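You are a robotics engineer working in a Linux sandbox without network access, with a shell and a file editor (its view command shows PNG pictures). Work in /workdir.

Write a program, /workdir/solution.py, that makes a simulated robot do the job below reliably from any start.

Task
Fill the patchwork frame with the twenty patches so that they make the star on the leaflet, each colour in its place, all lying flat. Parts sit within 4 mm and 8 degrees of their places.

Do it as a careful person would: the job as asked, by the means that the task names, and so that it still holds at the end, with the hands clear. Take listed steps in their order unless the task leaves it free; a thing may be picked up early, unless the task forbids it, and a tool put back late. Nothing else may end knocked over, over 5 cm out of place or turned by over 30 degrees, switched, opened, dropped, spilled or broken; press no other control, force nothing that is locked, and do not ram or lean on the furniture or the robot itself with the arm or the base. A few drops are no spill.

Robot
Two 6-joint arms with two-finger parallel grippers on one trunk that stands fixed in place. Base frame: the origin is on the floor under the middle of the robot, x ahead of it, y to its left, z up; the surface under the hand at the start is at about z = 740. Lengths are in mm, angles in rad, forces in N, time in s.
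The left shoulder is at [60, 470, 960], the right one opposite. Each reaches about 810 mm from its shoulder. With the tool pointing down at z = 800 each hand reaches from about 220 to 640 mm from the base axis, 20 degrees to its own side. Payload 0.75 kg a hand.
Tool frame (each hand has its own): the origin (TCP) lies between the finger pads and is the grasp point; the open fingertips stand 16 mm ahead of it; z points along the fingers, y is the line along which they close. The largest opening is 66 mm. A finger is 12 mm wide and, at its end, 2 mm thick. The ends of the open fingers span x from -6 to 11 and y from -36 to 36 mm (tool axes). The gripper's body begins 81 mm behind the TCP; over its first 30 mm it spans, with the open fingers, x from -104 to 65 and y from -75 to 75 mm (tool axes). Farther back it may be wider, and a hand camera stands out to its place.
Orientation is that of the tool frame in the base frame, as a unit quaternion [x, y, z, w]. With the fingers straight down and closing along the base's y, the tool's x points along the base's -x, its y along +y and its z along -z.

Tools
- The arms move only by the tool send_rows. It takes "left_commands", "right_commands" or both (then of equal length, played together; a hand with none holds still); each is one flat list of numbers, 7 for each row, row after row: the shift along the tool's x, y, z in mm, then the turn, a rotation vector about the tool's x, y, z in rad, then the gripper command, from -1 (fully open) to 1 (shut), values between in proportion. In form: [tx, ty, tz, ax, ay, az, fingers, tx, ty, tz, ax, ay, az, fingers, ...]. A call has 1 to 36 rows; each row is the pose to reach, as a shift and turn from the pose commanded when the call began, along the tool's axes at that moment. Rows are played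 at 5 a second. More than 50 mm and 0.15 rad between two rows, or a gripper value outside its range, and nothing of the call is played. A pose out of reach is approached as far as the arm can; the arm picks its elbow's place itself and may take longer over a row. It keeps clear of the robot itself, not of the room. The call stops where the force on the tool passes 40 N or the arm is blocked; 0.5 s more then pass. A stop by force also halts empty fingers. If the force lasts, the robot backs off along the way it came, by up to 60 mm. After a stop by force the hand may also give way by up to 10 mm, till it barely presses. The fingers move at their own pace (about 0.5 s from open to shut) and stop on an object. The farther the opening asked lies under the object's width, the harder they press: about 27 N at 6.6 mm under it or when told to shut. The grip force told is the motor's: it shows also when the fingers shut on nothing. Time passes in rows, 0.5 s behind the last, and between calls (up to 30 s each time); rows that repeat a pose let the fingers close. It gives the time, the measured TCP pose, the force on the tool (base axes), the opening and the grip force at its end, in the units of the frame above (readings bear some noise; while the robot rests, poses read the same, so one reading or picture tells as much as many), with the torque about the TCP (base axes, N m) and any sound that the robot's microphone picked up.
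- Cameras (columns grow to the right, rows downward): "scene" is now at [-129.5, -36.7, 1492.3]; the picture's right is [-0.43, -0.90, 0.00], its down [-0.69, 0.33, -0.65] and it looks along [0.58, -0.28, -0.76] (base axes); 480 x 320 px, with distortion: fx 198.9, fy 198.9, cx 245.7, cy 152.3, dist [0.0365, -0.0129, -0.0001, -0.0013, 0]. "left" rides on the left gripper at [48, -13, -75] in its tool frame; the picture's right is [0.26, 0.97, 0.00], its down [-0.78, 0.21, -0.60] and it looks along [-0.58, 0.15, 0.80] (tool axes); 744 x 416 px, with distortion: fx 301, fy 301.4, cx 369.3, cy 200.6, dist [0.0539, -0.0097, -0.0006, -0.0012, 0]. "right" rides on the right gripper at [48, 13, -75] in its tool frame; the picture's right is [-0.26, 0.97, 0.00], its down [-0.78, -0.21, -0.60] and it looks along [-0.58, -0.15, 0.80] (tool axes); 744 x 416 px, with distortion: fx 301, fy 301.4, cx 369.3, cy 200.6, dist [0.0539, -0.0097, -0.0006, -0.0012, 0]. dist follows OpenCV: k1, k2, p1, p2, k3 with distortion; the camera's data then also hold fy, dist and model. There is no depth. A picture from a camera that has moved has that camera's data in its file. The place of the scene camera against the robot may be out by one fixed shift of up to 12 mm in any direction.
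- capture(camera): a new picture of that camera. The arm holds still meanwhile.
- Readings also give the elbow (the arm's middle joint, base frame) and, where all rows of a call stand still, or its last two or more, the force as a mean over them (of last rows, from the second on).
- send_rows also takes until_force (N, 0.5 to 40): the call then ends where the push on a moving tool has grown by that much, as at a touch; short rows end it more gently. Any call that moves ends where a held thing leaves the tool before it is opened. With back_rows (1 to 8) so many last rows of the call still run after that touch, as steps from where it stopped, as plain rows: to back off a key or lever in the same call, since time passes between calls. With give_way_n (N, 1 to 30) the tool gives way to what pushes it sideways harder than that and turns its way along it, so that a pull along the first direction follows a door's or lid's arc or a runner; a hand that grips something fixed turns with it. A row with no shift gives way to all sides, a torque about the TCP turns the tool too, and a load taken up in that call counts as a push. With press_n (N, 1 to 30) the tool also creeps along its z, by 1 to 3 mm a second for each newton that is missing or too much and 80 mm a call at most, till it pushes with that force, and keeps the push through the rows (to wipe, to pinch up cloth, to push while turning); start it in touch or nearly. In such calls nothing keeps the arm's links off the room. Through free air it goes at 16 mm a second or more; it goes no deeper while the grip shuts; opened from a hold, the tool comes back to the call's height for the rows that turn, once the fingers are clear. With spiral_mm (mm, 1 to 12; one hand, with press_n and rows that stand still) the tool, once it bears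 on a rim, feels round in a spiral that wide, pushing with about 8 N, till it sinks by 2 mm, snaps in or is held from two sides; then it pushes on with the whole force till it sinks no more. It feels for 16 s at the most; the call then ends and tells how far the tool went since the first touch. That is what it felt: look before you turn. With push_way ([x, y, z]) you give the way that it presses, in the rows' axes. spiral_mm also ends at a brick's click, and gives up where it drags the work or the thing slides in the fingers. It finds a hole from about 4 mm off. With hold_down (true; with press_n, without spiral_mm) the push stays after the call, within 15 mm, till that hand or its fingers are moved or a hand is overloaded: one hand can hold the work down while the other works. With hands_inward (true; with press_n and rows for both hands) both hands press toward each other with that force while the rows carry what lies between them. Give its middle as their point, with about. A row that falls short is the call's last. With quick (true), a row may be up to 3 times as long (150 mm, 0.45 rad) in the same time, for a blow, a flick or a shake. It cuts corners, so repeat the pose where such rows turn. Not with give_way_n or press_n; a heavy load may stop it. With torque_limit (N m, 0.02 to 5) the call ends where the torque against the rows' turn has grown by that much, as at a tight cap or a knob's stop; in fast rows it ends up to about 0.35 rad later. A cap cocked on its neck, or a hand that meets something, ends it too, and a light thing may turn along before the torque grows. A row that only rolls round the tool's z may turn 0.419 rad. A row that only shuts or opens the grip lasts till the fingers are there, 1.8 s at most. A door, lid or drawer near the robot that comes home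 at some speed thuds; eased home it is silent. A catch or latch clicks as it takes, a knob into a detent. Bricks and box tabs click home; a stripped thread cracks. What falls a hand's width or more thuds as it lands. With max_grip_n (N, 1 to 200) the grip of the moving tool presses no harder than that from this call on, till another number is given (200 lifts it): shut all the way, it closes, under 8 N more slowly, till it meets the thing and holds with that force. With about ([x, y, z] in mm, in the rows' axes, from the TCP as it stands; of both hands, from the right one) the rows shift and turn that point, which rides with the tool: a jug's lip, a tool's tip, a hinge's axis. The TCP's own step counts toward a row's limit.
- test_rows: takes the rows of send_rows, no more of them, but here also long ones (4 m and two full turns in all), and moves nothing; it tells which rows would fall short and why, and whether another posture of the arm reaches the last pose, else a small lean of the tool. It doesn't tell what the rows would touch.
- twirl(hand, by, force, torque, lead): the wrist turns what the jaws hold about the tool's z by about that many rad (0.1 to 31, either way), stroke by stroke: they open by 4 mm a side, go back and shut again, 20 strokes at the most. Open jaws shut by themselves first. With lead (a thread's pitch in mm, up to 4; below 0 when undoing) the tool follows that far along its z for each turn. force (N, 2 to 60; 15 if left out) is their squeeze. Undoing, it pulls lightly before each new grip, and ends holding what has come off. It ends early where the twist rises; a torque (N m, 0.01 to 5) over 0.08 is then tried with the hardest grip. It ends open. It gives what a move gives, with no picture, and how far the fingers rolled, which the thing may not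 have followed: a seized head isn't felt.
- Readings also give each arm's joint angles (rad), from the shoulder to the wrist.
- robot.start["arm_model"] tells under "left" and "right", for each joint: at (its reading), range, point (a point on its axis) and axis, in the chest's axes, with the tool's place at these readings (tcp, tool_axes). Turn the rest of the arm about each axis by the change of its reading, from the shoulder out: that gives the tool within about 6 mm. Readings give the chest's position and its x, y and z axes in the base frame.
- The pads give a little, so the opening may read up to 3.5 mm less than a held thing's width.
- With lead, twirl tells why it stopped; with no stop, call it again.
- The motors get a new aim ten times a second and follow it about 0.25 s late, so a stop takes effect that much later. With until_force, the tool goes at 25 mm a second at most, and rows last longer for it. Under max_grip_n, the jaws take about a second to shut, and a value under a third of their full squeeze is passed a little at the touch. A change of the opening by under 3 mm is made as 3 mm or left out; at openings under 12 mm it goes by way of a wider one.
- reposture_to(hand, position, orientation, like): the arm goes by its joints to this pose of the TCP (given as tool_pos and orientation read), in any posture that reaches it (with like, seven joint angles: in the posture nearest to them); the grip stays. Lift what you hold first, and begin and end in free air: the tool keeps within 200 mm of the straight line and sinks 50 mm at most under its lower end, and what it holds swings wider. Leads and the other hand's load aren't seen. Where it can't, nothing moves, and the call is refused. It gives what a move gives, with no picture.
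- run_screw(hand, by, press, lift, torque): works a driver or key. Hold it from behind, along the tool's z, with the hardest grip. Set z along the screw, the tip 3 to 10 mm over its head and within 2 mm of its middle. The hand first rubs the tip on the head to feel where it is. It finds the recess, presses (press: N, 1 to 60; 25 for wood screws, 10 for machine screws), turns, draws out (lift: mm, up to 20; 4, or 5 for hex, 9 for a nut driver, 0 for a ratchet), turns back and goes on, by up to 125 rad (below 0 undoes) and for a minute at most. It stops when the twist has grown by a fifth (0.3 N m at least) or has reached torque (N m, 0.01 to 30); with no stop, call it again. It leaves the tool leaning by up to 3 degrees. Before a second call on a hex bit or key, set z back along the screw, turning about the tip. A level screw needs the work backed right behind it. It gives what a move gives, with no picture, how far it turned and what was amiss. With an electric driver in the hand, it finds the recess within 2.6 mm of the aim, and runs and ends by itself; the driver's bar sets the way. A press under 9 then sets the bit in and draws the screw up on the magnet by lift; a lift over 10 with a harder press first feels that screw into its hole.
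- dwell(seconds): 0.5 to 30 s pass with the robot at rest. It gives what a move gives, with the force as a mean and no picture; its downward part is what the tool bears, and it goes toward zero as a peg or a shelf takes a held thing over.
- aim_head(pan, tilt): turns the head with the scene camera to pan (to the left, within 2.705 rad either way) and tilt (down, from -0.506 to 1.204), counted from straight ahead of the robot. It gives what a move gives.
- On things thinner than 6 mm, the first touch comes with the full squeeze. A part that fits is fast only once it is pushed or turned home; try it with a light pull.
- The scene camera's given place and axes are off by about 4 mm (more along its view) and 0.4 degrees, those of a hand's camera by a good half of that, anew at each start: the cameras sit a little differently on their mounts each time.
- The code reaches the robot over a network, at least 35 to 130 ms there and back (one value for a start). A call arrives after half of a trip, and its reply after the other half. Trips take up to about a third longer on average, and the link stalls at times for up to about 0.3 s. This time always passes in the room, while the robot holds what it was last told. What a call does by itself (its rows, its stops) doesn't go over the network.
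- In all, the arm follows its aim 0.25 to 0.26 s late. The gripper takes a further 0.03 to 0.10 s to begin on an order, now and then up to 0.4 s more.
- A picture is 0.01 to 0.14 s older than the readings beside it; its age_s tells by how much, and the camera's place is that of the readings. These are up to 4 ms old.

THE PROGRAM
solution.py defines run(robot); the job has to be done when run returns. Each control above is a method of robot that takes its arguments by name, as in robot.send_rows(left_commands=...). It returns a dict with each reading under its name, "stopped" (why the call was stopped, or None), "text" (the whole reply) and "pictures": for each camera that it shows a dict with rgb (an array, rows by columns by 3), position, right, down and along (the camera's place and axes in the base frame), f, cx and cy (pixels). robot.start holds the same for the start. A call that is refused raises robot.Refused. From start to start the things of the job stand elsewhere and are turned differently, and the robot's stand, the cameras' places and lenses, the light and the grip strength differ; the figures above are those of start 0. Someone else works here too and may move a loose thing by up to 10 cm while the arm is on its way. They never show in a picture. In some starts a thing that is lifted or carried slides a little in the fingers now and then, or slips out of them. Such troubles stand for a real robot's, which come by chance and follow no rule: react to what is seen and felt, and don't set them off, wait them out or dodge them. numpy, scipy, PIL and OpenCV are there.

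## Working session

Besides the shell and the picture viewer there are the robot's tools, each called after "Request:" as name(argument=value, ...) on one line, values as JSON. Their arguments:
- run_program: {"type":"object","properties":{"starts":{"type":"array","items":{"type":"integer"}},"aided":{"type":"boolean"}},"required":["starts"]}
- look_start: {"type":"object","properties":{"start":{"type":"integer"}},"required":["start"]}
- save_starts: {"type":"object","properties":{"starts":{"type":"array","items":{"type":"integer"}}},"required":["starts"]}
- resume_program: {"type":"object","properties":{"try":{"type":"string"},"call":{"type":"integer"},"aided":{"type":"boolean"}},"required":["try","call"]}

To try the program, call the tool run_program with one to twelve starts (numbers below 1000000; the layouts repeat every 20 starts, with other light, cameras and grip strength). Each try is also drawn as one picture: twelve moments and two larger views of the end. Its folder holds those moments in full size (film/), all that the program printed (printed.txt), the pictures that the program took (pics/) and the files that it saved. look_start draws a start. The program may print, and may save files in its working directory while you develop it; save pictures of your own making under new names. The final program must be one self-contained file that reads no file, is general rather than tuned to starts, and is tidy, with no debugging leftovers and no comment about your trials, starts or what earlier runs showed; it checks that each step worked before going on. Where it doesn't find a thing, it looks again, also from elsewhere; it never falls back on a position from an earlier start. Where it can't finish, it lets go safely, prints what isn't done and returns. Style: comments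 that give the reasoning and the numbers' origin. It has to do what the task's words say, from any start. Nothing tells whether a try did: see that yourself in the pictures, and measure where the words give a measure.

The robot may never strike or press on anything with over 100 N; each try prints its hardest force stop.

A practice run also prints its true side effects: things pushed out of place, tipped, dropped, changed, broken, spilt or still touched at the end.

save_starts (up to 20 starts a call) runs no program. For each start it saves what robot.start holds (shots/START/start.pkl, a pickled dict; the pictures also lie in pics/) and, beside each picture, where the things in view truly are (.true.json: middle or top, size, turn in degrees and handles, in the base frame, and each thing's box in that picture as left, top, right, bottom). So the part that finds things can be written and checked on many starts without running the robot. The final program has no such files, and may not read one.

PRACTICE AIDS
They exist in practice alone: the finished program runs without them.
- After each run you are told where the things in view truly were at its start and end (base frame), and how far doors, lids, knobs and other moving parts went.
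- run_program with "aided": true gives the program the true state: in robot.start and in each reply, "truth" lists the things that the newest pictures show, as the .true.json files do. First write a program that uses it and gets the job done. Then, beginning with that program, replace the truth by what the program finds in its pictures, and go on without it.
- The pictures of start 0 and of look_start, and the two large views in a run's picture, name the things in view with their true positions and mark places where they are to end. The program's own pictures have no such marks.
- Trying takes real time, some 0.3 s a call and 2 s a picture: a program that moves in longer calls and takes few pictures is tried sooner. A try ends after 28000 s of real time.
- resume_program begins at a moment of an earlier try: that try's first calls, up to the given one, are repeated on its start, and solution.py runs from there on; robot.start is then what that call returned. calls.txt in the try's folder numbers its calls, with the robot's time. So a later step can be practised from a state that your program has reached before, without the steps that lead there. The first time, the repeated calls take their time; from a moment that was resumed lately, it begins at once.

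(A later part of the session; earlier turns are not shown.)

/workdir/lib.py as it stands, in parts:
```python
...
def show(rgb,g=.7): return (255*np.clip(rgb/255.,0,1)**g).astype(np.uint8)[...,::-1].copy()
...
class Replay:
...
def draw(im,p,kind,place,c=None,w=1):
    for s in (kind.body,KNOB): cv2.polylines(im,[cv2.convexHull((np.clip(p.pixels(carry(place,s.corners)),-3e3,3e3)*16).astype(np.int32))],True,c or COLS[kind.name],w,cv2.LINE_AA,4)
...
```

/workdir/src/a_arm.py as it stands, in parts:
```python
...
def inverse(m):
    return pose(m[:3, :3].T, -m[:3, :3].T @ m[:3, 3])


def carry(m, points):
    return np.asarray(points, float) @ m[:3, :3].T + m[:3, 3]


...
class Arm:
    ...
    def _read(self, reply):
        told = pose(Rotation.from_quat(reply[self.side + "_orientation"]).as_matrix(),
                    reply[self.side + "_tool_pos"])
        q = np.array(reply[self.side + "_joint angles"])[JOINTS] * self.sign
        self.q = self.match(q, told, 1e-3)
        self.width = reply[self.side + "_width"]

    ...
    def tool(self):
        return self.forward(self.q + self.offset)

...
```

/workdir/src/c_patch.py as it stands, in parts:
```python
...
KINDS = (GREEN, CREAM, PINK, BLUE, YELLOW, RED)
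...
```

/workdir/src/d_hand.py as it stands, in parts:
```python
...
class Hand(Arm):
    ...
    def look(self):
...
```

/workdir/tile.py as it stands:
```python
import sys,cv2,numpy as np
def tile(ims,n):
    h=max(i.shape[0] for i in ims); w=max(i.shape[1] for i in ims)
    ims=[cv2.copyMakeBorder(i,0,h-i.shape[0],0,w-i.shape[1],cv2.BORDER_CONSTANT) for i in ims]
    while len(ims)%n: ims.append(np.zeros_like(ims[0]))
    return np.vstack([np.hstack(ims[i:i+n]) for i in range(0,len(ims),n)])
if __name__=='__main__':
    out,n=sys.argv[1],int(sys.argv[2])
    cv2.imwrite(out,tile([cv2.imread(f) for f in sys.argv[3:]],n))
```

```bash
        inside = [patch for patch in self.patches if self.frame_distance(patch.place) < INNER and patch is not self.held]
        solids = solids_of(inside + ([self.held] if self.held else []))
        fit = fit_frame(picture, levelled(self.frame, FLOOR_Z), FRAME_KNOWN, (8, 5, 3), solids)
        if fit.share < 0.4:
            raise FrameMoved()
        for patch in inside:
            patch.place = fit.place @ inverse(self.frame) @ patch.place
        self.frame = fit.place
        for patch in inside:
            if patch.distance(around) < 62:
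                self.refit(picture, patch, SEATED, (6, 3))

    def find_frame_again(self):
        before, rough = self.frame, self.overview()[1]
        inside = [patch for patch in self.patches if self.frame_distance(patch.place) < INNER]
        self.frame = flat_pose(*rough[:3, 3], yaw_of(before) + wrap(yaw_of(rough) - yaw_of(before), np.pi / 2))
        for hand in self.hands:
            for stand in hand.calibration_views(self.frame, 3):
                fit = self.locate_frame(self.view_from(hand, stand), 60)
                if fit:
                    self.frame = levelled(fit.place, FLOOR_Z)
                    for patch in inside:
                        patch.place = self.frame @ inverse(before) @ patch.place
                    return
        raise Impossible("the frame has moved out of the hand cameras' sight")

    # -- Deciding what to do next ------------------------------------------------

    def way_in(self, cell, patches):
        """Where to lower a patch beside those that lie in the frame, and how much play it has there."""
        to_frame = inverse(self.frame)
        others = [patch.kind.corners(to_frame @ patch.place) for patch in patches
                  if patch.distance(self.frame @ cell.place) < 75]
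        return widest_way_in(cell.kind.corners(cell.packed), others)

    def seated(self):
        """The patch in each filled cell. One that crowds an empty cell is to be laid again."""
        seated = {}
        for cell, patch in itertools.product(self.cells, self.patches):
            if patch.kind is cell.kind and np.less(deviation(cell.kind, patch.place, self.frame @ cell.place), SEATED_WITHIN).all():
                seated[cell] = patch
        for cell in set(self.cells) - set(seated):
            if self.way_in(cell, seated.values())[1] < 0.8:
                beside = [other for other in seated if np.linalg.norm((other.place - cell.place)[:2, 3]) < 46]
                del seated[max(beside, key=lambda other: np.dot(
                    deviation(other.kind, seated[other].place, self.frame @ other.packed), (1, 25)))]
        return seated

    def best_move(self, patch, cells):
        """The cheapest way to one of the cells, straight or by a put-down for a new grip."""
        others = [other for other in self.patches if other is not patch]
        ends = [(self.frame @ cell.packed @ pose(rz(turn)), cell) for cell in cells
                if cell.kind is patch.kind and self.way_in(cell, others)[1] > 0
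                for turn in np.arange(0, 6.2, patch.kind.period)]
        finish, moves = np.zeros((1,) + (len(self.hands),) + GRIPS.shape[:2]), []
        if ends:
            places, cells = zip(*ends)
            finish = grip_costs(self.hands, places)
            moves.append(cheapest_move(self.hands, patch, places, cells, finish))
        if not moves or moves[0].cost > REGRIP_COST + 1:
            spots, free = free_spots(self.table, self.frame, others, patch.kind)
            if free.any():
                through = spot_costs(self.hands, spots, free, finish.min(axis=0))
                # Of spots that are equally good, a near one is better.
                through += np.linalg.norm((spots[free] - patch.place)[:, :2, 3], axis=1)[:, None, None, None] / 1000
                moves.append(cheapest_move(self.hands, patch, spots[free], [None] * free.sum(), through))
        return min(moves, key=lambda move: move.cost)

    def next_move(self):
        """What lies astray in the frame comes first, then the leaflet's steps in their order."""
        seated = self.seated()
        empty = [cell for cell in self.cells if cell not in seated]
        if not empty:
            return None
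        loose = [patch for patch in self.patches if patch not in seated.values()]
        due = [patch for patch in loose if self.frame_distance(patch.place) < OUTER + 10]
        if not due:
            step = next(step for step in STEPS if any(cell.kind in step for cell in empty))
            kinds = [kind for kind in step if any(cell.kind is kind for cell in empty)]
            due = [patch for patch in loose if patch.kind in kinds]
            if not due:
                if not self.hunt(kinds[0], self.frame, (200, 650)):
                    raise Impossible(f"a {kinds[0].name} patch is nowhere to be seen")
                return self.next_move()
        move = min((self.best_move(patch, empty) for patch in due), key=lambda move: move.cost)
        if not np.isfinite(move.cost):
            raise Impossible(f"a {move.patch.kind.name} patch or its cell is out of reach")
        return move

    # -- Handling ---------------------------------------------------------------

    def pick(self, patch, grip):
        hand = self.hand
        hand.travel(levelled(patch.place, CARRY_Z) @ grip, opening=OPENING)
        self.confirm(hand.look(), patch)
        target = levelled(patch.place, patch.place[2, 3]) @ grip
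        hand.travel(raised(target, 1), stride=12)
        hand.settle(target, GRIP_POINT, across=1.0, height=0.8)
        hand.fingers(0)
        if not self.has_knob():
            raise Setback("the fingers missed the knob")
        # Shutting draws the knob to the middle between the fingers.
        self.held, self.in_hand = patch, inverse(hand.tool) @ levelled(patch.place, patch.place[2, 3])
        self.in_hand[1, 3] = 0
        hand.travel(raised(hand.tool, CARRY_Z - patch.place[2, 3]), stride=15)

    def has_knob(self):
        """The 13 mm knob reads as about 11 between the soft pads."""
        return self.hand.opening == 0 and 8 < self.hand.width < 15

    def watch_held(self, picture):
        """Measure how the patch sits in the fingers. Its tilt shows too faintly to be taken over."""
        tool = self.hand.tool
        self.held.place = expected = tool @ self.in_hand
        if not self.has_knob() or not self.refit(picture, self.held, GRIPPED, (10, 6, 3)):
            raise Setback("the patch has slipped in the fingers")
        change = difference(expected, self.held.place) * [1, 1, 1, 0, 0, 1]
        self.in_hand = moved_by(self.in_hand, change)

    def tool_for(self, place):
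        return place @ inverse(self.in_hand)

    def held_miss(self, place):
        """Where the held patch is against a place, by the readings."""
        return (self.hand.tool @ self.in_hand - place)[:3, 3]

    def lay(self, cell, turn):
        """Lower the patch where it has most play, then slide it to its place: the arm comes to rest
        up to 1 mm off, and the gaps of the finished star are no wider than that."""
        hand, point = self.hand, self.in_hand[:3, 3]

        def goal(shift=(0, 0), height=0.0):
            return levelled(self.frame, self.frame[2, 3]) @ pose(position=(*shift, height)) @ cell.packed @ pose(rz(turn))

        def way_in():
            return self.way_in(cell, [patch for patch in self.patches if patch is not self.held])

        hover = THICK + 5
        hand.travel(self.tool_for(goal(way_in()[0], CARRY_Z - FLOOR_Z)))
        for attempt in range(4):
            hand.travel(self.tool_for(goal(way_in()[0], hover)), stride=10)
            picture = hand.look()
            self.held.place = hand.tool @ self.in_hand
            self.watch_frame(picture, goal())
            self.watch_held(picture)
            shift, play = way_in()
            if play < 0:
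                raise Setback("a cell has become too narrow")
            hand.settle(self.tool_for(goal(shift, hover)), point, across=np.clip(play / 4, 0.4, 0.8), height=2.5)
            hand.nudge(self.tool_for(goal(shift, 1.5)), point, learn=False)
            # On a neighbour or the rim it would stand 8 mm higher or more.
            if self.held_miss(goal())[2] < 5:
                break
        else:
            raise Setback("a patch doesn't go into its cell")
        hand.nudge(self.tool_for(goal(height=0.5)), point, stride=2, learn=False)
        for attempt in range(3):
            miss = self.held_miss(goal())
            if np.hypot(*miss[:2]) < 0.7 and miss[2] < 1.2:
                break
            hand.nudge(self.tool_for(goal()), point, hold_height=miss[2] < 1.2, stride=2, learn=False)
        self.let_go()

    def put_down(self, place):
        hand = self.hand
        hand.travel(self.tool_for(levelled(place, CARRY_Z)))
        hand.travel(self.tool_for(raised(place, 1)), stride=12)
        hand.nudge(self.tool_for(raised(place, -0.5)), self.in_hand[:3, 3], learn=False)
        self.let_go()

    def let_go(self):
        """Open, rise, and see where the patch has come to lie."""
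        hand, patch = self.hand, self.held
        patch.place = self.resting(hand.tool @ self.in_hand)
        hand.fingers(OPENING)
        self.held = None
        hand.travel(raised(hand.tool, CARRY_Z - patch.place[2, 3]), stride=12)
        picture = hand.look()
        if self.frame_distance(patch.place) < INNER:
            self.watch_frame(picture, patch.place)
        self.confirm(picture, patch)

    def carry_out(self, move):
        self.use(move.hand)
        self.pick(move.patch, move.grip)
        self.watch_held(self.hand.look())
        if move.cell:
            self.lay(move.cell, yaw_of(inverse(self.frame @ move.cell.packed) @ move.place))
        else:
            self.put_down(move.place)

    def recover(self):
        """After a setback: rise, and put down what is still held or look for what has been lost."""
        hand, patch = self.hand, self.held
        hand.fingers(hand.opening)
        if patch:
            patch.place = hand.tool @ self.in_hand
        if not self.has_knob():
            self.held = None
            hand.fingers(max(OPENING, hand.opening))
        hand.travel(raised(hand.tool, max(0, CARRY_Z + 25 - hand.tool[2, 3])), stride=15)
        if self.held:
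            spots, free = free_spots(self.table, self.frame, [p for p in self.patches if p is not patch], patch.kind)
            tools = spots[free] @ inverse(self.in_hand)
            usable = hand.within_reach(tools[:, :3, 3], tools[:, :3, :3], slack=2) & (hand.room(tools[:, :3, 3], tools[:, :3, :3]) > 15)
            self.put_down(min(spots[free][usable], key=lambda spot: patch.distance(spot) + 30 * abs(wrap(yaw_of(spot) - yaw_of(patch.place)))))
        elif patch:
            self.lose(patch)

    def inspect(self):
        """Measure all the patches in the frame afresh. True if the star is complete."""
        unseen = [patch for patch in self.patches if self.frame_distance(patch.place) < INNER]
        for hand in self.hands + self.hands:
            if unseen:
                for stand in hand.covering_views(np.array([patch.place[:3, 3] for patch in unseen]), 230, 4):
                    picture = self.view_from(hand, stand)
                    self.watch_frame(picture, pose(position=(0, 0, 0)))
                    unseen = [patch for patch in unseen if np.linalg.norm((patch.place - picture.place)[:3, 3]) > 240
                              or not self.refit(picture, patch, SEATED * 2, (8, 5, 3))]
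        for patch in unseen:
            self.lose(patch)
        return not unseen and len(self.seated()) == len(self.cells)

    def do(self):
        self.survey()
        trouble = None
        # Twenty patches, a new grip for half of them, and as many tries again to spare.
        for _ in range(70):
            try:
                if trouble:
                    self.recover()
                    if isinstance(trouble, FrameMoved):
                        self.find_frame_again()
                    trouble = None
                move = self.next_move()
                if move:
                    self.carry_out(move)
                elif self.inspect():
                    return
            except (Setback, Stopped) as setback:
                trouble = trouble if isinstance(trouble, FrameMoved) else setback
        raise Impossible("too many tries have failed")


class FrameMoved(Setback):
    pass


def run(robot):
    job = Job(robot)
    try:
        job.do()
        print("The star is complete.")
    except (Impossible, Stopped) as reason:
        print(f"Not done: {reason}.")
    for hand in job.hands:
        hand.park()
E
python3 - <<'E'
s=open('/workdir/src/b_vision.py').read()
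s=s.replace('''    def room(self, points):''','''    def make_room(self, place):
        """Where a patch lies, the leaflet doesn't stand."""
        beside = np.abs(self.grid[0, :, 1] - place[1, 3]) < 50
        self.fence[beside] = np.maximum(self.fence[beside], place[0, 3] + 30)

    def room(self, points):''')
open('/workdir/src/b_vision.py','w').write(s)
E
cat > src/dev.py <<'E'


import pickle, time, builtins, traceback
_f=open('dev.txt','w',buffering=1)
np.set_printoptions(precision=1,suppress=True,linewidth=220)
class Spy:
    """development only: records every call"""
    def __init__(s,robot): s._r=robot; s.start=robot.start; s.Refused=robot.Refused; s.log=[('start',{},robot.start)]; s.t=0; s.pics=0; s.truth=None
    def __getattr__(s,n):
        f=getattr(s._r,n)
        def g(**kw):
            r=f(**kw); k=dict(r); s.t=r.get('time',s.t)
            if r.get('truth'): s.truth=r['truth']
            if k.get('pictures'):
                s.pics+=1; k['pictures']={c:{**p,'rgb':cv2.imencode('.png',p['rgb'],[cv2.IMWRITE_PNG_COMPRESSION,1])[1]} for c,p in k['pictures'].items()}
            s.log.append((n,kw,k))
            if r.get('stopped'): say('STOPPED',r['stopped'])
            return r
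        return g
SPY=[None]; EV=[]
def say(*a): builtins.print('%4d %5.0f'%(len(SPY[0].log)-1,SPY[0].t),*a,file=_f)
def xyzw(m): return np.r_[m[:3,3],np.degrees(yaw_of(m))]
def snap(job): return dict(frame=job.frame,patches=[(p.kind.name,p.place.copy()) for p in job.patches],held=job.patches.index(job.held) if job.held in job.patches else None,in_hand=job.in_hand,cal={h.side:(h.offset,h.mount,h.white) for h in job.hands},table=job.table.__dict__ if job.table and not EV else None)
def hook(cls,name,before=None,after=None):
    f=getattr(cls,name)
    def g(s,*a,**k):
        st=before(s,*a,**k) if before else None
        try: r=f(s,*a,**k)
        except (Setback,Stopped,Impossible) as e:
            if not getattr(e,'told',0): e.told=1; say('!!',name,repr(e))
            raise
        if after: after(s,r,st,*a,**k)
        return r
    setattr(cls,name,g)
_fp=fit_patch; _ff=fit_frame; LAST={}
def fit_patch(picture,kind,prior,sigma,reaches,solids=()):
    f=_fp(picture,kind,prior,sigma,reaches,solids); LAST['p']=(f,prior); return f
def fit_frame(picture,prior,sigma,reaches,solids=()):
    f=_ff(picture,prior,sigma,reaches,solids); LAST['f']=(f,prior); return f
def fs(k):
    f,prior=LAST[k]; return '%.2f/%d d%s'%(f.share,f.hits,difference(prior,f.place)*[1,1,1,57.3,57.3,57.3])
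def _survey(j,r,st):
    say('survey',xyzw(j.frame),[sum(p.kind is k for p in j.patches) for k in KINDS],*[h.offset*1e3 for h in j.hands]); EV.append((len(SPY[0].log)-1,snap(j)))
def _move(j,m):
    y,l=yaw_and_lean(m.grip[:3,:3]); say('== MOVE',m.hand.side,m.patch.kind.name,xyzw(m.patch.place),'->','cell %d'%j.cells.index(m.cell) if m.cell else 'spot',xyzw(m.place),'grip %.0f lean %.0f cost %.1f'%(np.degrees(y),np.degrees(l),m.cost))
def _refit(j,r,st,pic,patch,sigma,reaches):
    if not r or not (sigma is SEATED): say('   refit',patch.kind.name,'held' if patch is j.held else 'nb' if sigma is SEATED else '',r,fs('p'))
def _letgo(j,r,patch):
    c=min((c for c in j.cells if c.kind is patch.kind),key=lambda c:patch.distance(j.frame@c.place))
    if patch.distance(j.frame@c.place)<20:
        d=inverse(j.frame)@patch.place; say('   LAID off packed',(d-c.packed)[:3,3],'%.1f deg'%np.degrees(wrap(yaw_of(d)-yaw_of(c.place),patch.kind.period)))
hook(Job,'survey',after=_survey); hook(Job,'carry_out',before=_move); hook(Job,'refit',after=_refit)
hook(Job,'let_go',before=lambda j:j.held,after=_letgo)
hook(Job,'watch_frame',after=lambda j,r,st,*a:say('   frame',fs('f')))
hook(Job,'pick',after=lambda j,r,st,*a:say('   picked width',j.hand.width,j.in_hand[:3,3]))
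hook(Job,'recover',before=lambda j:say('RECOVER width',j.hand.width)); hook(Job,'hunt',before=lambda j,k,a,r:say('HUNT',k.name,a[:2,3],r),after=lambda j,r,st,*a:say('hunt',r))
hook(Job,'inspect',before=lambda j:say('INSPECT'),after=lambda j,r,st:say('inspect',r,*['%.1f/%.0f'%(d[0],np.degrees(d[1])) for d in [min(deviation(c.kind,p.place,j.frame@c.place) for p in j.patches if p.kind is c.kind) for c in j.cells]]))
hook(Job,'find_frame_again',before=lambda j:say('FRAME AGAIN',fs('f')),after=lambda j,r,st:say('frame at',xyzw(j.frame)))
for _n in ('confirm','watch_held','lay','next_move'): hook(Job,_n)
JOB=[None]
hook(Job,'do',before=lambda j:JOB.__setitem__(0,j))
hook(Hand,'look',after=lambda h,r,st:EV.append((len(SPY[0].log)-1,snap(JOB[0]))) if EV else None)
def _nudge(h,r,st,target,point,**k):
    say('      nudge',st,'->',(carry(h.tool,point)-carry(target,point)),'%.1f'%np.degrees(log_rot(h.tool[:3,:3]@target[:3,:3].T)[2]),*k.values())
hook(Arm,'nudge',before=lambda h,target,point,**k:carry(h.tool,point)-carry(target,point),after=_nudge)
_run=run
def run(robot):
    SPY[0]=robot=Spy(robot); t0=time.time(); c0=time.process_time()
    try: _run(robot)
    except Exception: say(traceback.format_exc()); raise
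    finally:
        say('END pics %d real %.0f cpu %.0f'%(robot.pics,time.time()-t0,time.process_time()-c0)); pickle.dump((robot.log,EV),open('log2.pkl','wb'))
E
cat > mk.sh <<'E'
#!/bin/sh
# mk.sh [final]: build solution.py
cd /workdir
python3 - "$1" <<'P'
import glob,sys
parts=[open(f).read().strip('\n') for f in sorted(glob.glob('src/[a-z]_*.py'))]
if sys.argv[1]!='final': parts.append(open('src/dev.py').read().strip('\n'))
open('solution.py','w').write('\n\n\n'.join(parts)+'\n')
P
python3 -m py_compile solution.py && wc -l solution.py
E
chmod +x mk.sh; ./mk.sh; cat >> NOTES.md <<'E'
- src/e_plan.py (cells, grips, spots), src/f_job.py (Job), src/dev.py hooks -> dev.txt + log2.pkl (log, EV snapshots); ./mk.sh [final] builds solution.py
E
```

```text
1775 solution.py
```

Request:
run_program(starts=[2], aided=true)

```text
start 2: the program ran to its end; ended at 1747 s after 1185 calls; force stops 0; side effects: star goose1 is still touched; picture: runs/012_start2/film.png
truly, at the start (base frame, mm): patchwork frame middle [407.0, -151.0, 748.0], turned -90.0 degrees; square patch middle [442.0, -319.0, 755.0], turned -178.0 degrees; large triangle patch middle [508.0, -453.0, 755.0], turned -91.0 degrees; small triangle patch middle [296.0, -397.0, 755.0], turned -83.0 degrees; small triangle patch middle [295.0, 208.0, 755.0], turned 179.0 degrees; square patch middle [280.0, -294.0, 755.0], turned -92.0 degrees; square patch middle [444.0, 194.0, 755.0], turned 84.0 degrees; large triangle patch middle [508.0, -337.0, 755.0], turned -96.0 degrees; small triangle patch middle [287.0, 137.0, 755.0], turned 84.0 degrees; small triangle patch middle [370.0, -469.0, 755.0], turned -3.0 degrees; square patch middle [354.0, 51.0, 755.0], turned 168.0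 degrees; square patch middle [371.0, 202.0, 755.0], turned -94.0 degrees; large triangle patch middle [510.0, 36.0, 755.0], turned 69.0 degrees; small triangle patch middle [366.0, -321.0, 755.0], turned -174.0 degrees; small triangle patch middle [435.0, -431.0, 755.0], turned 136.0 degrees; square patch middle [294.0, -471.0, 755.0], turned -87.0 degrees
truly, at the end (base frame, mm): patchwork frame middle [408.0, -151.0, 748.0], turned -90.0 degrees; square patch middle [469.0, -90.0, 759.0], turned 180.0 degrees; large triangle patch middle [317.0, -518.0, 938.0], turned 53.0 degrees; small triangle patch middle [296.0, -397.0, 755.0], turned -83.0 degrees; small triangle patch middle [295.0, 208.0, 755.0], turned 179.0 degrees; square patch middle [280.0, -294.0, 755.0], turned -92.0 degrees; square patch middle [349.0, -210.0, 759.0], turned 180.0 degrees; large triangle patch middle [469.0, -152.0, 759.0], turned -90.0 degrees; small triangle patch middle [287.0, 137.0, 755.0], turned 84.0 degrees; small triangle patch middle [370.0, -469.0, 755.0], turned -3.0 degrees; square patch middle [354.0, 51.0, 755.0], turned 168.0 degrees; square patch middle [468.0, -211.0, 759.0], turned 180.0 degrees; large triangle patch middle [510.0, 35.0, 755.0], turned 69.0 degrees; small triangle patch middle [366.0, -321.0, 755.0], turned -174.0 degrees; small triangle patch middle [435.0, -431.0, 755.0], turned 136.0 degrees; square patch middle [294.0, -471.0, 755.0], turned -87.0 degrees
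Not done: too many tries have failed.
```

```bash
cd /workdir && head -150 runs/012_start2/dev.txt | cut -c1-170; tail -1 runs/012_start2/dev.txt
```

```text
  76   167 survey [ 404.4 -154.2  748.    -0.6] [4, 4, 4, 4, 2, 2] [ 10.1   4.9  -2.2 -47.   26.3  18.1] [  6.1  -1.    6.4 -33.5  -4.  -15.9]
  76   167 == MOVE right green [ 438.4 -322.3  744.     1.8] -> cell 0 [465.7 -94.2 748.   -0.6] grip 23 lean -0 cost 0.2
  79   177    refit green  True 0.94/78 d[-0.3 -0.2 -0.1 -0.   0.1  0.1]
  81   181       nudge [-1.7  0.1  1.8] -> [-0.2 -0.5  0.4] 0.2 False
  83   184    picked width 11.2 [ 3.2  0.  28.5]
  84   184    refit green held True 0.87/41 d[ 0.5 -0.   0.  -0.  -0.   0. ]
  87   189    frame 0.97/149 d[-0.   0.3 -0.   0.1  0.  -0. ]
  87   189    refit green held True 0.94/44 d[ 0.3  0.  -0.2 -0.  -0.3 -0. ]
  88   191       nudge [ 5.2 -0.9 -0.4] -> [-2.4 -3.7 -4. ] -0.3 True
  89   192       nudge [-2.4 -3.7 -4. ] -> [-0.2 -0.3 -2.7] 0.0 False
  90   194       nudge [-0.2 -0.3 -2.7] -> [-0.1 -0.2 -1.3] -0.0 False
  91   196       nudge [-0.1 -0.2 12.4] -> [0.1 0.2 0.2] 0.0 False
  92   198       nudge [-3.2 -3.1  1.2] -> [-0.4  0.1 -0.4] -0.1 2 False
  95   201    frame 0.99/164 d[ 0.1 -0.2  0.1  0.1 -0.  -0. ]
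  95   201    refit green  True 0.62/49 d[ 0.1 -0.  -0.   0.1 -0.1 -0. ]
  95   201    LAID off packed [ 1.1  0.2 -0.2] -0.0 deg
  95   201 == MOVE left green [421.4  57.1 744.   -4.1] -> cell 5 [344.5 -92.7 748.2 -90.7] grip -165 lean 20 cost 1.3
  99   214    refit green  True 0.93/53 d[-0.3 -0.7 -0.3 -0.   0.   0.5]
 101   217       nudge [0.1 1.5 0. ] -> [ 0.2  1.  -0.1] 0.3 True
 102   219       nudge [ 0.2  1.  -0.1] -> [ 0.1  0.7 -0.2] 0.3 True
 104   222    picked width 11.2 [-3.6  0.  28.4]
 105   222    refit green held True 0.90/38 d[-0.  -0.3  0.3 -0.1 -0.1  0.2]
 109   235    frame 0.77/96 d[-0.6 -0.3  0.1  0.   0.   0.3]
 109   235    refit green held True 0.88/37 d[-0.1  0.   0.1 -0.  -0.1  0.3]
 110   236       nudge [ 0.3  2.  -0.4] -> [-0.8 -1.   0.8] -0.0 True
 111   238       nudge [-0.8 -1.   0.8] -> [1.1 0.  0.2] -0.2 True
 112   239       nudge [1.1 0.  0.2] -> [-0.4  0.7  0.2] -0.2 True
 113   240       nudge [-0.4  0.7  0.2] -> [-0.7  0.6  0.3] -0.1 True
 114   242       nudge [-0.7  0.6  0.3] -> [ 0.6 -1.1  1.1] 0.0 True
 115   244       nudge [ 0.6 -1.1 14.8] -> [-1.3  1.2  1.7] -0.3 False
 116   246       nudge [ 2.  -2.1  2.7] -> [ 1.3 -0.4  0.3] -0.1 2 False
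 117   247       nudge [ 1.3 -0.4  0.8] -> [ 0.  -0.5  1. ] -0.1 True 2 False
 120   250    frame 0.80/122 d[ 0.3  0.3  0.   0.   0.  -0. ]
 120   250    refit green  True 0.74/42 d[-0.  -0.   0.1 -0.   0.   0.2]
 120   250    LAID off packed [0.2 0.4 0. ] 0.1 deg
 120   250 == MOVE left green [442.6 190.6 744.   82.9] -> spot [430.  40. 744.  75.] grip 172 lean -8 cost 4.6
 123   260    refit green  True 0.92/79 d[-0.3  0.9 -1.1  0.   0.   0.7]
 125   263       nudge [-1.1  1.2  1.9] -> [ 0.8 -0.3  1. ] 0.1 False
 126   265       nudge [ 0.8 -0.3  1. ] -> [ 0.3 -1.2  0.5] 0.1 False
 127   266       nudge [ 0.3 -1.2  0.5] -> [0.  0.5 0.3] -0.2 True
 129   270    picked width 11.2 [ 4.4  0.  29.8]
 130   270    refit green held True 0.83/38 d[ 0.2 -0.7  0.5 -0.  -0.  -0. ]
 133   276       nudge [ 2.2 -0.5  0.9] -> [ 0.7 -1.1  0.6] -0.0 False
 136   279    refit green  True 0.92/77 d[ 0.6  0.3 -0.8  0.1 -0.   0.2]
 136   279 == MOVE right green [430.6  39.5 743.2  75.2] -> cell 10 [ 343.  -214.4  748.   179.6] grip 172 lean 20 cost 1.2
 139   291    refit green  True 0.92/57 d[ 0.4 -0.6  0.1 -0.   0.  -0.3]
 141   294       nudge [ 0.6  1.5 -0.2] -> [0.5 0.1 0. ] -0.3 True
 143   298    picked width 11.2 [-5.9  0.  28.5]
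 144   298    refit green held True 0.93/38 d[-1.6  0.1  0.3 -0.  -0.1  0.2]
 147   304    frame 0.78/134 d[ 0.2  0.4 -0.1  0.1  0.1 -0.3]
 147   304    refit green held True 0.90/36 d[-0.2  0.   0.2 -0.1 -0.1 -0. ]
 148   306       nudge [-0.6 -2.   0.7] -> [-0.7 -0.2  0.8] 0.1 True
 149   308       nudge [-0.7 -0.2 14.5] -> [ 0.9  0.1 -0.2] 0.0 False
 150   310       nudge [4.2 3.4 0.8] -> [2.3 1.7 0.2] 0.0 2 False
 151   311       nudge [2.3 1.7 0.7] -> [0.7 0.9 1.1] -0.2 True 2 False
 152   313       nudge [0.7 0.9 1.1] -> [0.8 1.  1.2] -0.2 True 2 False
 153   314       nudge [0.8 1.  1.2] -> [0.9 1.  1.4] -0.2 True 2 False
 156   318    frame 0.90/216 d[-0.1  0.1 -0.2  0.1  0.  -0. ]
 156   318    refit green  True 0.82/47 d[-0.1 -0.1  0.8  0.  -0.   0.1]
 156   318    LAID off packed [1.9 0.9 0.9] -0.2 deg
 156   318 == MOVE left green [368.9 199.  744.   86.2] -> spot [430.  40. 744. 165.] grip 82 lean -8 cost 4.6
 160   330    refit green  True 0.77/66 d[-0.1 -0.6 -0.  -0.1  0.  -0.3]
 162   334       nudge [ 1.1  0.  -0.5] -> [-0.6 -0.3 -0. ] 0.0 True
 164   337    picked width 11.2 [ 4.4  0.  28.2]
 165   337    refit green held True 0.78/35 d[-0.2  1.7 -0.3 -0.1 -0.  -0.1]
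 168   345       nudge [-0.2  0.1  2.2] -> [-0.1 -0.3  0.5] -0.1 False
 171   349    refit green  True 0.94/80 d[ 0.3 -0.5 -0.8  0.  -0.   0.5]
 171   349 == MOVE right green [429.8  40.2 743.2 165.4] -> cell 15 [ 464.2 -215.   747.6   -0.7] grip 82 lean 20 cost 1.2
 174   360    refit green  True 0.89/54 d[-0.6 -0.6 -0.   0.1 -0.  -0.6]
 177   365    picked width 11.2 [-3.  0. 30.]
 178   365    refit green held True 0.98/45 d[-0.1 -1.6  0.7 -0.2 -0.2  0.4]
 182   376    frame 0.71/109 d[ 0.5 -0.7  0.1 -0.   0.1 -0.1]
 182   376    refit green held True 0.96/45 d[ 0.   0.1  0.1 -0.2 -0.1  0. ]
 183   377       nudge [1.2 2.3 2.2] -> [-1.5 -0.9  3.8] 0.1 True
 184   379       nudge [-1.5 -0.9  3.8] -> [0.8 1.  1. ] -0.4 False
 185   380       nudge [0.8 1.  1. ] -> [2.  1.3 0.8] -0.2 True
 186   382       nudge [2.  1.3 0.8] -> [0.  0.1 1.5] -0.0 True
 187   384       nudge [ 0.   0.1 15.2] -> [0.8 0.  1.1] 0.1 False
 188   386       nudge [-2.4  3.3  2.1] -> [-0.4  1.7 -0.3] 0.2 2 False
 189   387       nudge [-0.4  1.7  0.2] -> [-0.4  0.6  0.6] -0.1 True 2 False
 190   388       nudge [-0.4  0.6  0.6] -> [-0.4  0.6  0.7] -0.1 True 2 False
 191   390       nudge [-0.4  0.6  0.7] -> [-0.4  0.6  0.8] -0.1 True 2 False
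 194   393    frame 0.83/161 d[ 0.  -0.1  0.3 -0.   0.  -0. ]
 194   393    refit green  True 0.90/55 d[-0.   0.   0.   0.   0.1  0. ]
 194   393    LAID off packed [-0.1  0.8  0. ] 0.1 deg
 194   393 == MOVE right cream [ 508.8 -340.8  744.    -5.6] -> cell 1 [ 468.8 -155.3  748.3   -0.8] grip 180 lean -0 cost 0.0
 196   398    refit cream  True 1.00/16 d[-2.   0.3 -0.1  0.  -0.  -1. ]
 198   402       nudge [3.6 0.9 2.5] -> [-0.  -0.1  1. ] 0.1 False
 199   404       nudge [-0.  -0.1  1. ] -> [ 0.5 -0.3  0.2] 0.2 False
 201   407    picked width 11.2 [ 2.4  0.  28.2]
 202   407    refit cream held True 1.00/12 d[-1.4  0.3  0.1  0.  -0.2  0.1]
 205   412    frame 0.79/165 d[-0.2  0.4 -0.3  0.1  0.1  0.2]
 205   412    refit cream held True 0.92/11 d[-0.   0.1 -0.2  0.   0.1  0.2]
 206   413       nudge [ 0.6 -1.4 -0.6] -> [ 0.3  0.4 -0.6] 0.0 True
 207   415       nudge [ 0.3  0.4 13.1] -> [-0.5  0.2  1.3] -0.0 False
 208   417       nudge [-3.5  0.3  2.3] -> [-0.9  1.1  2.3] 0.3 2 False
 209   418       nudge [-0.9  1.1  2.8] -> [-1.7 -0.2  2.3] 0.3 False 2 False
 210   420       nudge [-1.7 -0.2  2.3] -> [-0.7  0.4  2.2] 0.1 False 2 False
 211   422       nudge [-0.7  0.4  2.2] -> [-0.7  0.2  1.8] 0.2 False 2 False
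 214   426    frame 0.88/258 d[ 0.3  0.4 -0.5  0.1 -0.1 -0. ]
 214   426    refit cream  True 1.00/18 d[ 0.1 -0.   0.3  0.  -0.   0. ]
 214   426    LAID off packed [-0.2 -0.4  0.2] 0.1 deg
 214   426 == MOVE right cream [ 506.6 -456.9  744.    -0.8] -> cell 6 [405.5 -89.4 747.5  89.3] grip -142 lean -0 cost 0.6
 218   439    refit cream  True 0.94/17 d[-0.6  0.5 -0.3  0.   0.  -0.7]
 220   443       nudge [-0.9 -1.6  2.1] -> [-1.3 -1.  -0.9] -0.2 False
 221   444       nudge [-1.3 -1.  -0.9] -> [ 0.4  0.7 -0.5] -0.4 False
 223   448    picked width 11.2 [ 1.8  0.  27.7]
 224   448    refit cream held False 1.00/6 d[-0.7 -0.2  0.2  0.1 -0.   1.2]
 224   448 !! watch_held Setback('the patch has slipped in the fingers')
 224   448 RECOVER width 11.2
 229   455       nudge [0.5 0.6 1.6] -> [ 0.5 -0.1 -0.2] -0.2 False
 232   459    refit cream  True 0.94/17 d[-0.9 -0.3  0.   0.   0.   0. ]
 232   459 == MOVE right cream [ 509.6 -460.4  744.    -0.2] -> cell 6 [405.5 -89.4 747.5  89.3] grip -142 lean -0 cost 0.8
 234   461    refit cream  True 1.00/18 d[ 0.1 -0.1 -0.5 -0.   0.   0.3]
 236   464       nudge [-0.4  0.2  1.2] -> [0.5 0.  0.7] 0.1 False
 238   468    picked width 11.2 [ 2.2  0.  28.7]
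 239   468    refit cream held False 1.00/6 d[-0.6  0.2  0.2  0.1 -0.  -0.2]
 239   468 !! watch_held Setback('the patch has slipped in the fingers')
 239   468 RECOVER width 11.2
 244   476       nudge [-2.3  0.4  1. ] -> [-0.2 -0.4  0.4] 0.1 False
 247   479    refit cream  True 1.00/18 d[ 1.4 -0.1 -0.   0.  -0.  -0. ]
 247   479 == MOVE right cream [ 511.2 -460.5  744.     0.1] -> cell 6 [405.5 -89.4 747.5  89.3] grip -142 lean -0 cost 0.8
 249   481    refit cream  True 0.94/17 d[-0.5  0.2 -0.5  0.1  0.1 -0.3]
 251   485       nudge [1.2 0.4 1.2] -> [-0.9  0.  -1. ] -0.0 False
 252   486       nudge [-0.9  0.  -1. ] -> [ 0.8 -0.5 -0.7] 0.2 False
 254   489    picked width 11.2 [ 2.2  0.  27.4]
 255   489    refit cream held False 1.00/6 d[-1.   0.1  0.2  0.  -0.  -0.4]
 255   489 !! watch_held Setback('the patch has slipped in the fingers')
 255   489 RECOVER width 11.2
 260   497       nudge [-3.  -1.2 -0. ] -> [-0.2  0.1  0.3] -0.1 False
 263   501    refit cream  True 1.00/18 d[ 0.2 -0.2 -0.5  0.1  0.1  0.2]
 263   501 == MOVE right cream [ 510.1 -460.1  743.5    0. ] -> cell 6 [405.5 -89.4 747.5  89.3] grip -142 lean -0 cost 0.8
 265   503    refit cream  True 1.00/18 d[ 0.1 -0.  -0.1  0.   0.1 -0.2]
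 267   506       nudge [0.5 0.1 1.3] -> [-2.1 -0.2 -0.6] 0.2 False
 268   508       nudge [-2.1 -0.2 -0.6] -> [-0.4  0.7 -0.5] -0.0 True
 270   511    picked width 11.2 [ 2.5  0.  27.7]
 271   511    refit cream held False 1.00/6 d[-0.9  0.2  0.2  0.  -0.1 -1.2]
 271   511 !! watch_held Setback('the patch has slipped in the fingers')
 271   511 RECOVER width 11.2
 276   519       nudge [-2.4  0.4  0.6] -> [ 0.2 -0.6  0.2] 0.1 False
 279   523    refit cream  True 1.00/18 d[ 0.7  0.1 -0.1  0.   0.  -0.2]
 279   523 == MOVE right cream [ 510.9 -460.5  743.9   -0.1] -> cell 6 [405.5 -89.4 747.5  89.3] grip -142 lean -0 cost 0.8
 281   524    refit cream  True 1.00/18 d[-0.2  0.1 -0.2  0.   0.1  0.3]
 283   528       nudge [0.9 0.2 2.5] -> [-0.8 -0.7 -0.8] -0.1 False
 284   530       nudge [-0.8 -0.7 -0.8] -> [-0.1 -0.7 -0.5] -0.1 True
 286   533    picked width 11.2 [ 3.   0.  27.6]
 287   533    refit cream held False 1.00/6 d[-1.2 -0.2  0.1  0.1  0.  -0.6]
 287   533 !! watch_held Setback('the patch has slipped in the fingers')
 287   533 RECOVER width 11.2
 292   541       nudge [-0.8 -0.1  0.5] -> [-0.   0.1  0. ] -0.1 False
1185  1746 END pics 250 real 1094 cpu 54
```

```bash
cd /workdir && cat >> lib.py <<'E'
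def load(run):
    log,EV=pickle.load(open(run+'/log2.pkl','rb')); return log,dict(EV)
def unpack(r):
    r=dict(r); r['pictures']={c:{**p,'rgb':cv2.imdecode(p['rgb'],1)} if p['rgb'].ndim<3 else p for c,p in r['pictures'].items()}; return r
KIND={k.name:k for k in KINDS}
def picture_at(log,EV,i):
    """hand, picture, snapshot for capture call i"""
    R=Replay(log[0][2]); side=log[i][1]['camera']; h=Hand(R,side); s=EV[i] if i in EV else EV[min(EV)]
    h.offset,h.mount,h.white=s['cal'][side]; h.calibrated=True
    h._read([r for _,_,r in log[:i] if side+'_width' in r][-1]); R.next=unpack(log[i][2]); return h,h.look(),s
def shot(log,EV,i,model=True):
    h,p,s=picture_at(log,EV,i); im=show(p.colour*230)
    if model:
        for k,(n,pl) in enumerate(s['patches']):
            if k==s['held']: pl=h.tool@s['in_hand']
            if carry(inverse(p.place),pl[:3,3])[2]>40: draw(im,p,KIND[n],pl)
    cv2.putText(im,str(i),(8,20),0,.6,(0,0,255),2); return im
E
cat > sh.py <<'E'
from lib import *
log,EV=load(sys.argv[1]); a=sys.argv[2:]; m=True
if a[0]=='-n': m=False; a=a[1:]
ims=[shot(log,EV,int(i),m) for i in a]
cv2.imwrite('v/a.png',tile(ims,2) if len(ims)<=6 else cv2.resize(tile(ims,3),None,fx=.72,fy=.72,interpolation=cv2.INTER_AREA))
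E
cat > q4.py <<'E'
from lib import *
log,EV=load('runs/012_start2')
for i in (81,82,83,102,103,104,141,142,143,176,177,199,200,201,206,207,208,209,210,211,212,213):
    n,kw,r=log[i]; side=[k for k in kw if k.endswith('commands')][0].split('_')[0]
    print(i,side,len(kw[side+'_commands'])//7,r[side+'_tool_pos'],r[side+'_joint angles'],r[side+'_force'],r[side+'_width'])
for i in (84,87,202,205):
    h,p,s=picture_at(log,EV,i); pl=h.tool@s['in_hand']
    t=min((t for t in log[i][2]['truth'] if 'patch' in t['name'].split()),key=lambda t:np.linalg.norm(np.array(t['centre'])-pl[:3,3])); print(i,pl[:3,3],t['centre'],t['foot_top_z'],t['tilt'])
E
python3 q4.py; python3 sh.py runs/012_start2 144 205 224 147
```

```text
81 right 4 [444.3, -318.0, 774.0] [0.365, 0.518, 0.0, 1.864, 0.04, 0.73, -0.07] [-0.9, 0.0, 0.5] 22.4
82 right 3 [445.1, -317.4, 774.1] [0.363, 0.518, 0.0, 1.864, 0.044, 0.724, -0.07] [3.0, 0.5, 0.1] 11.2
83 right 7 [442.6, -317.7, 810.1] [0.363, 0.435, 0.0, 1.854, 0.044, 0.827, -0.073] [3.4, 0.4, -2.6] 11.2
102 left 4 [417.9, 54.5, 774.5] [0.983, 0.831, 0.0, 1.293, -0.438, 0.918, -1.744] [-1.2, 2.0, 1.2] 22.7
103 left 3 [417.9, 54.3, 774.7] [0.983, 0.831, 0.0, 1.293, -0.436, 0.918, -1.751] [-1.5, 3.7, 1.7] 11.2
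104 left 7 [416.6, 55.7, 807.6] [0.981, 0.771, 0.0, 1.283, -0.407, 0.993, -1.794] [0.9, -1.6, -0.8] 11.2
141 right 4 [432.8, 38.5, 776.9] [0.901, 0.979, 0.0, 0.988, 0.164, 0.813, 2.798] [-0.7, -0.8, 0.3] 23.0
142 right 3 [434.0, 39.9, 777.8] [0.901, 0.979, 0.0, 0.988, 0.166, 0.805, 2.798] [1.5, 1.9, 1.4] 11.2
143 right 7 [433.7, 39.4, 812.8] [0.901, 0.922, 0.0, 0.977, 0.157, 0.876, 2.81] [3.6, 6.0, -1.5] 11.2
176 right 3 [430.9, 38.6, 778.1] [0.902, 0.972, 0.0, 0.997, 0.164, 0.813, 2.794] [-4.1, -5.4, 0.8] 11.2
177 right 7 [428.9, 36.0, 809.2] [0.902, 0.92, 0.0, 0.988, 0.154, 0.89, 2.81] [0.4, 0.9, -1.7] 11.2
199 right 4 [509.5, -336.4, 774.0] [0.274, 0.654, 0.0, 1.593, 0.044, 0.867, -2.761] [1.1, -0.2, -0.4] 23.2
200 right 3 [509.2, -335.9, 774.1] [0.274, 0.654, 0.0, 1.593, 0.047, 0.869, -2.761] [0.0, -0.1, 0.1] 11.2
201 right 7 [510.0, -335.8, 815.8] [0.274, 0.574, 0.0, 1.574, 0.044, 0.967, -2.759] [2.7, 1.6, -1.0] 11.2
206 right 4 [467.7, -149.0, 792.8] [0.649, 0.764, 0.0, 1.306, 0.054, 1.049, -2.487] [0.6, 0.5, -1.2] 11.2
207 right 7 [467.1, -149.2, 780.9] [0.649, 0.785, 0.0, 1.306, 0.056, 1.031, -2.489] [-0.8, -1.0, -0.2] 11.2
208 right 6 [469.3, -148.4, 780.9] [0.651, 0.787, 0.0, 1.306, 0.047, 1.019, -2.487] [-1.0, 1.0, 0.3] 11.2
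209 right 5 [468.5, -149.5, 780.4] [0.651, 0.787, 0.0, 1.307, 0.042, 1.023, -2.484] [-4.8, -2.7, 0.1] 11.2
210 right 5 [469.4, -149.0, 780.3] [0.651, 0.787, 0.0, 1.307, 0.04, 1.018, -2.48] [-0.4, 1.2, 0.5] 11.2
211 right 5 [469.3, -149.2, 779.9] [0.651, 0.787, 0.0, 1.309, 0.038, 1.018, -2.48] [-1.9, -1.5, -0.7] 11.2
212 right 3 [469.5, -149.2, 780.0] [0.651, 0.787, 0.0, 1.307, 0.038, 1.016, -2.48] [0.0, 0.2, -0.6] 23.0
213 right 8 [468.9, -149.9, 817.7] [0.649, 0.723, 0.0, 1.292, 0.042, 1.101, -2.484] [-0.9, -1.1, 0.0] 23.0
84 [ 436.39 -323.82  780.5 ] [441.0, -320.0, 791.0] [780.0, 802.0] 1
87 [467.4  -97.95 762.89] [470.0, -95.0, 773.0] [762.0, 784.0] 0
202 [ 508.74 -340.43  786.18] [509.0, -336.0, 797.0] [786.0, 807.0] 0
205 [ 466.26 -156.12  762.43] [467.0, -153.0, 772.0] [761.0, 783.0] 0
```

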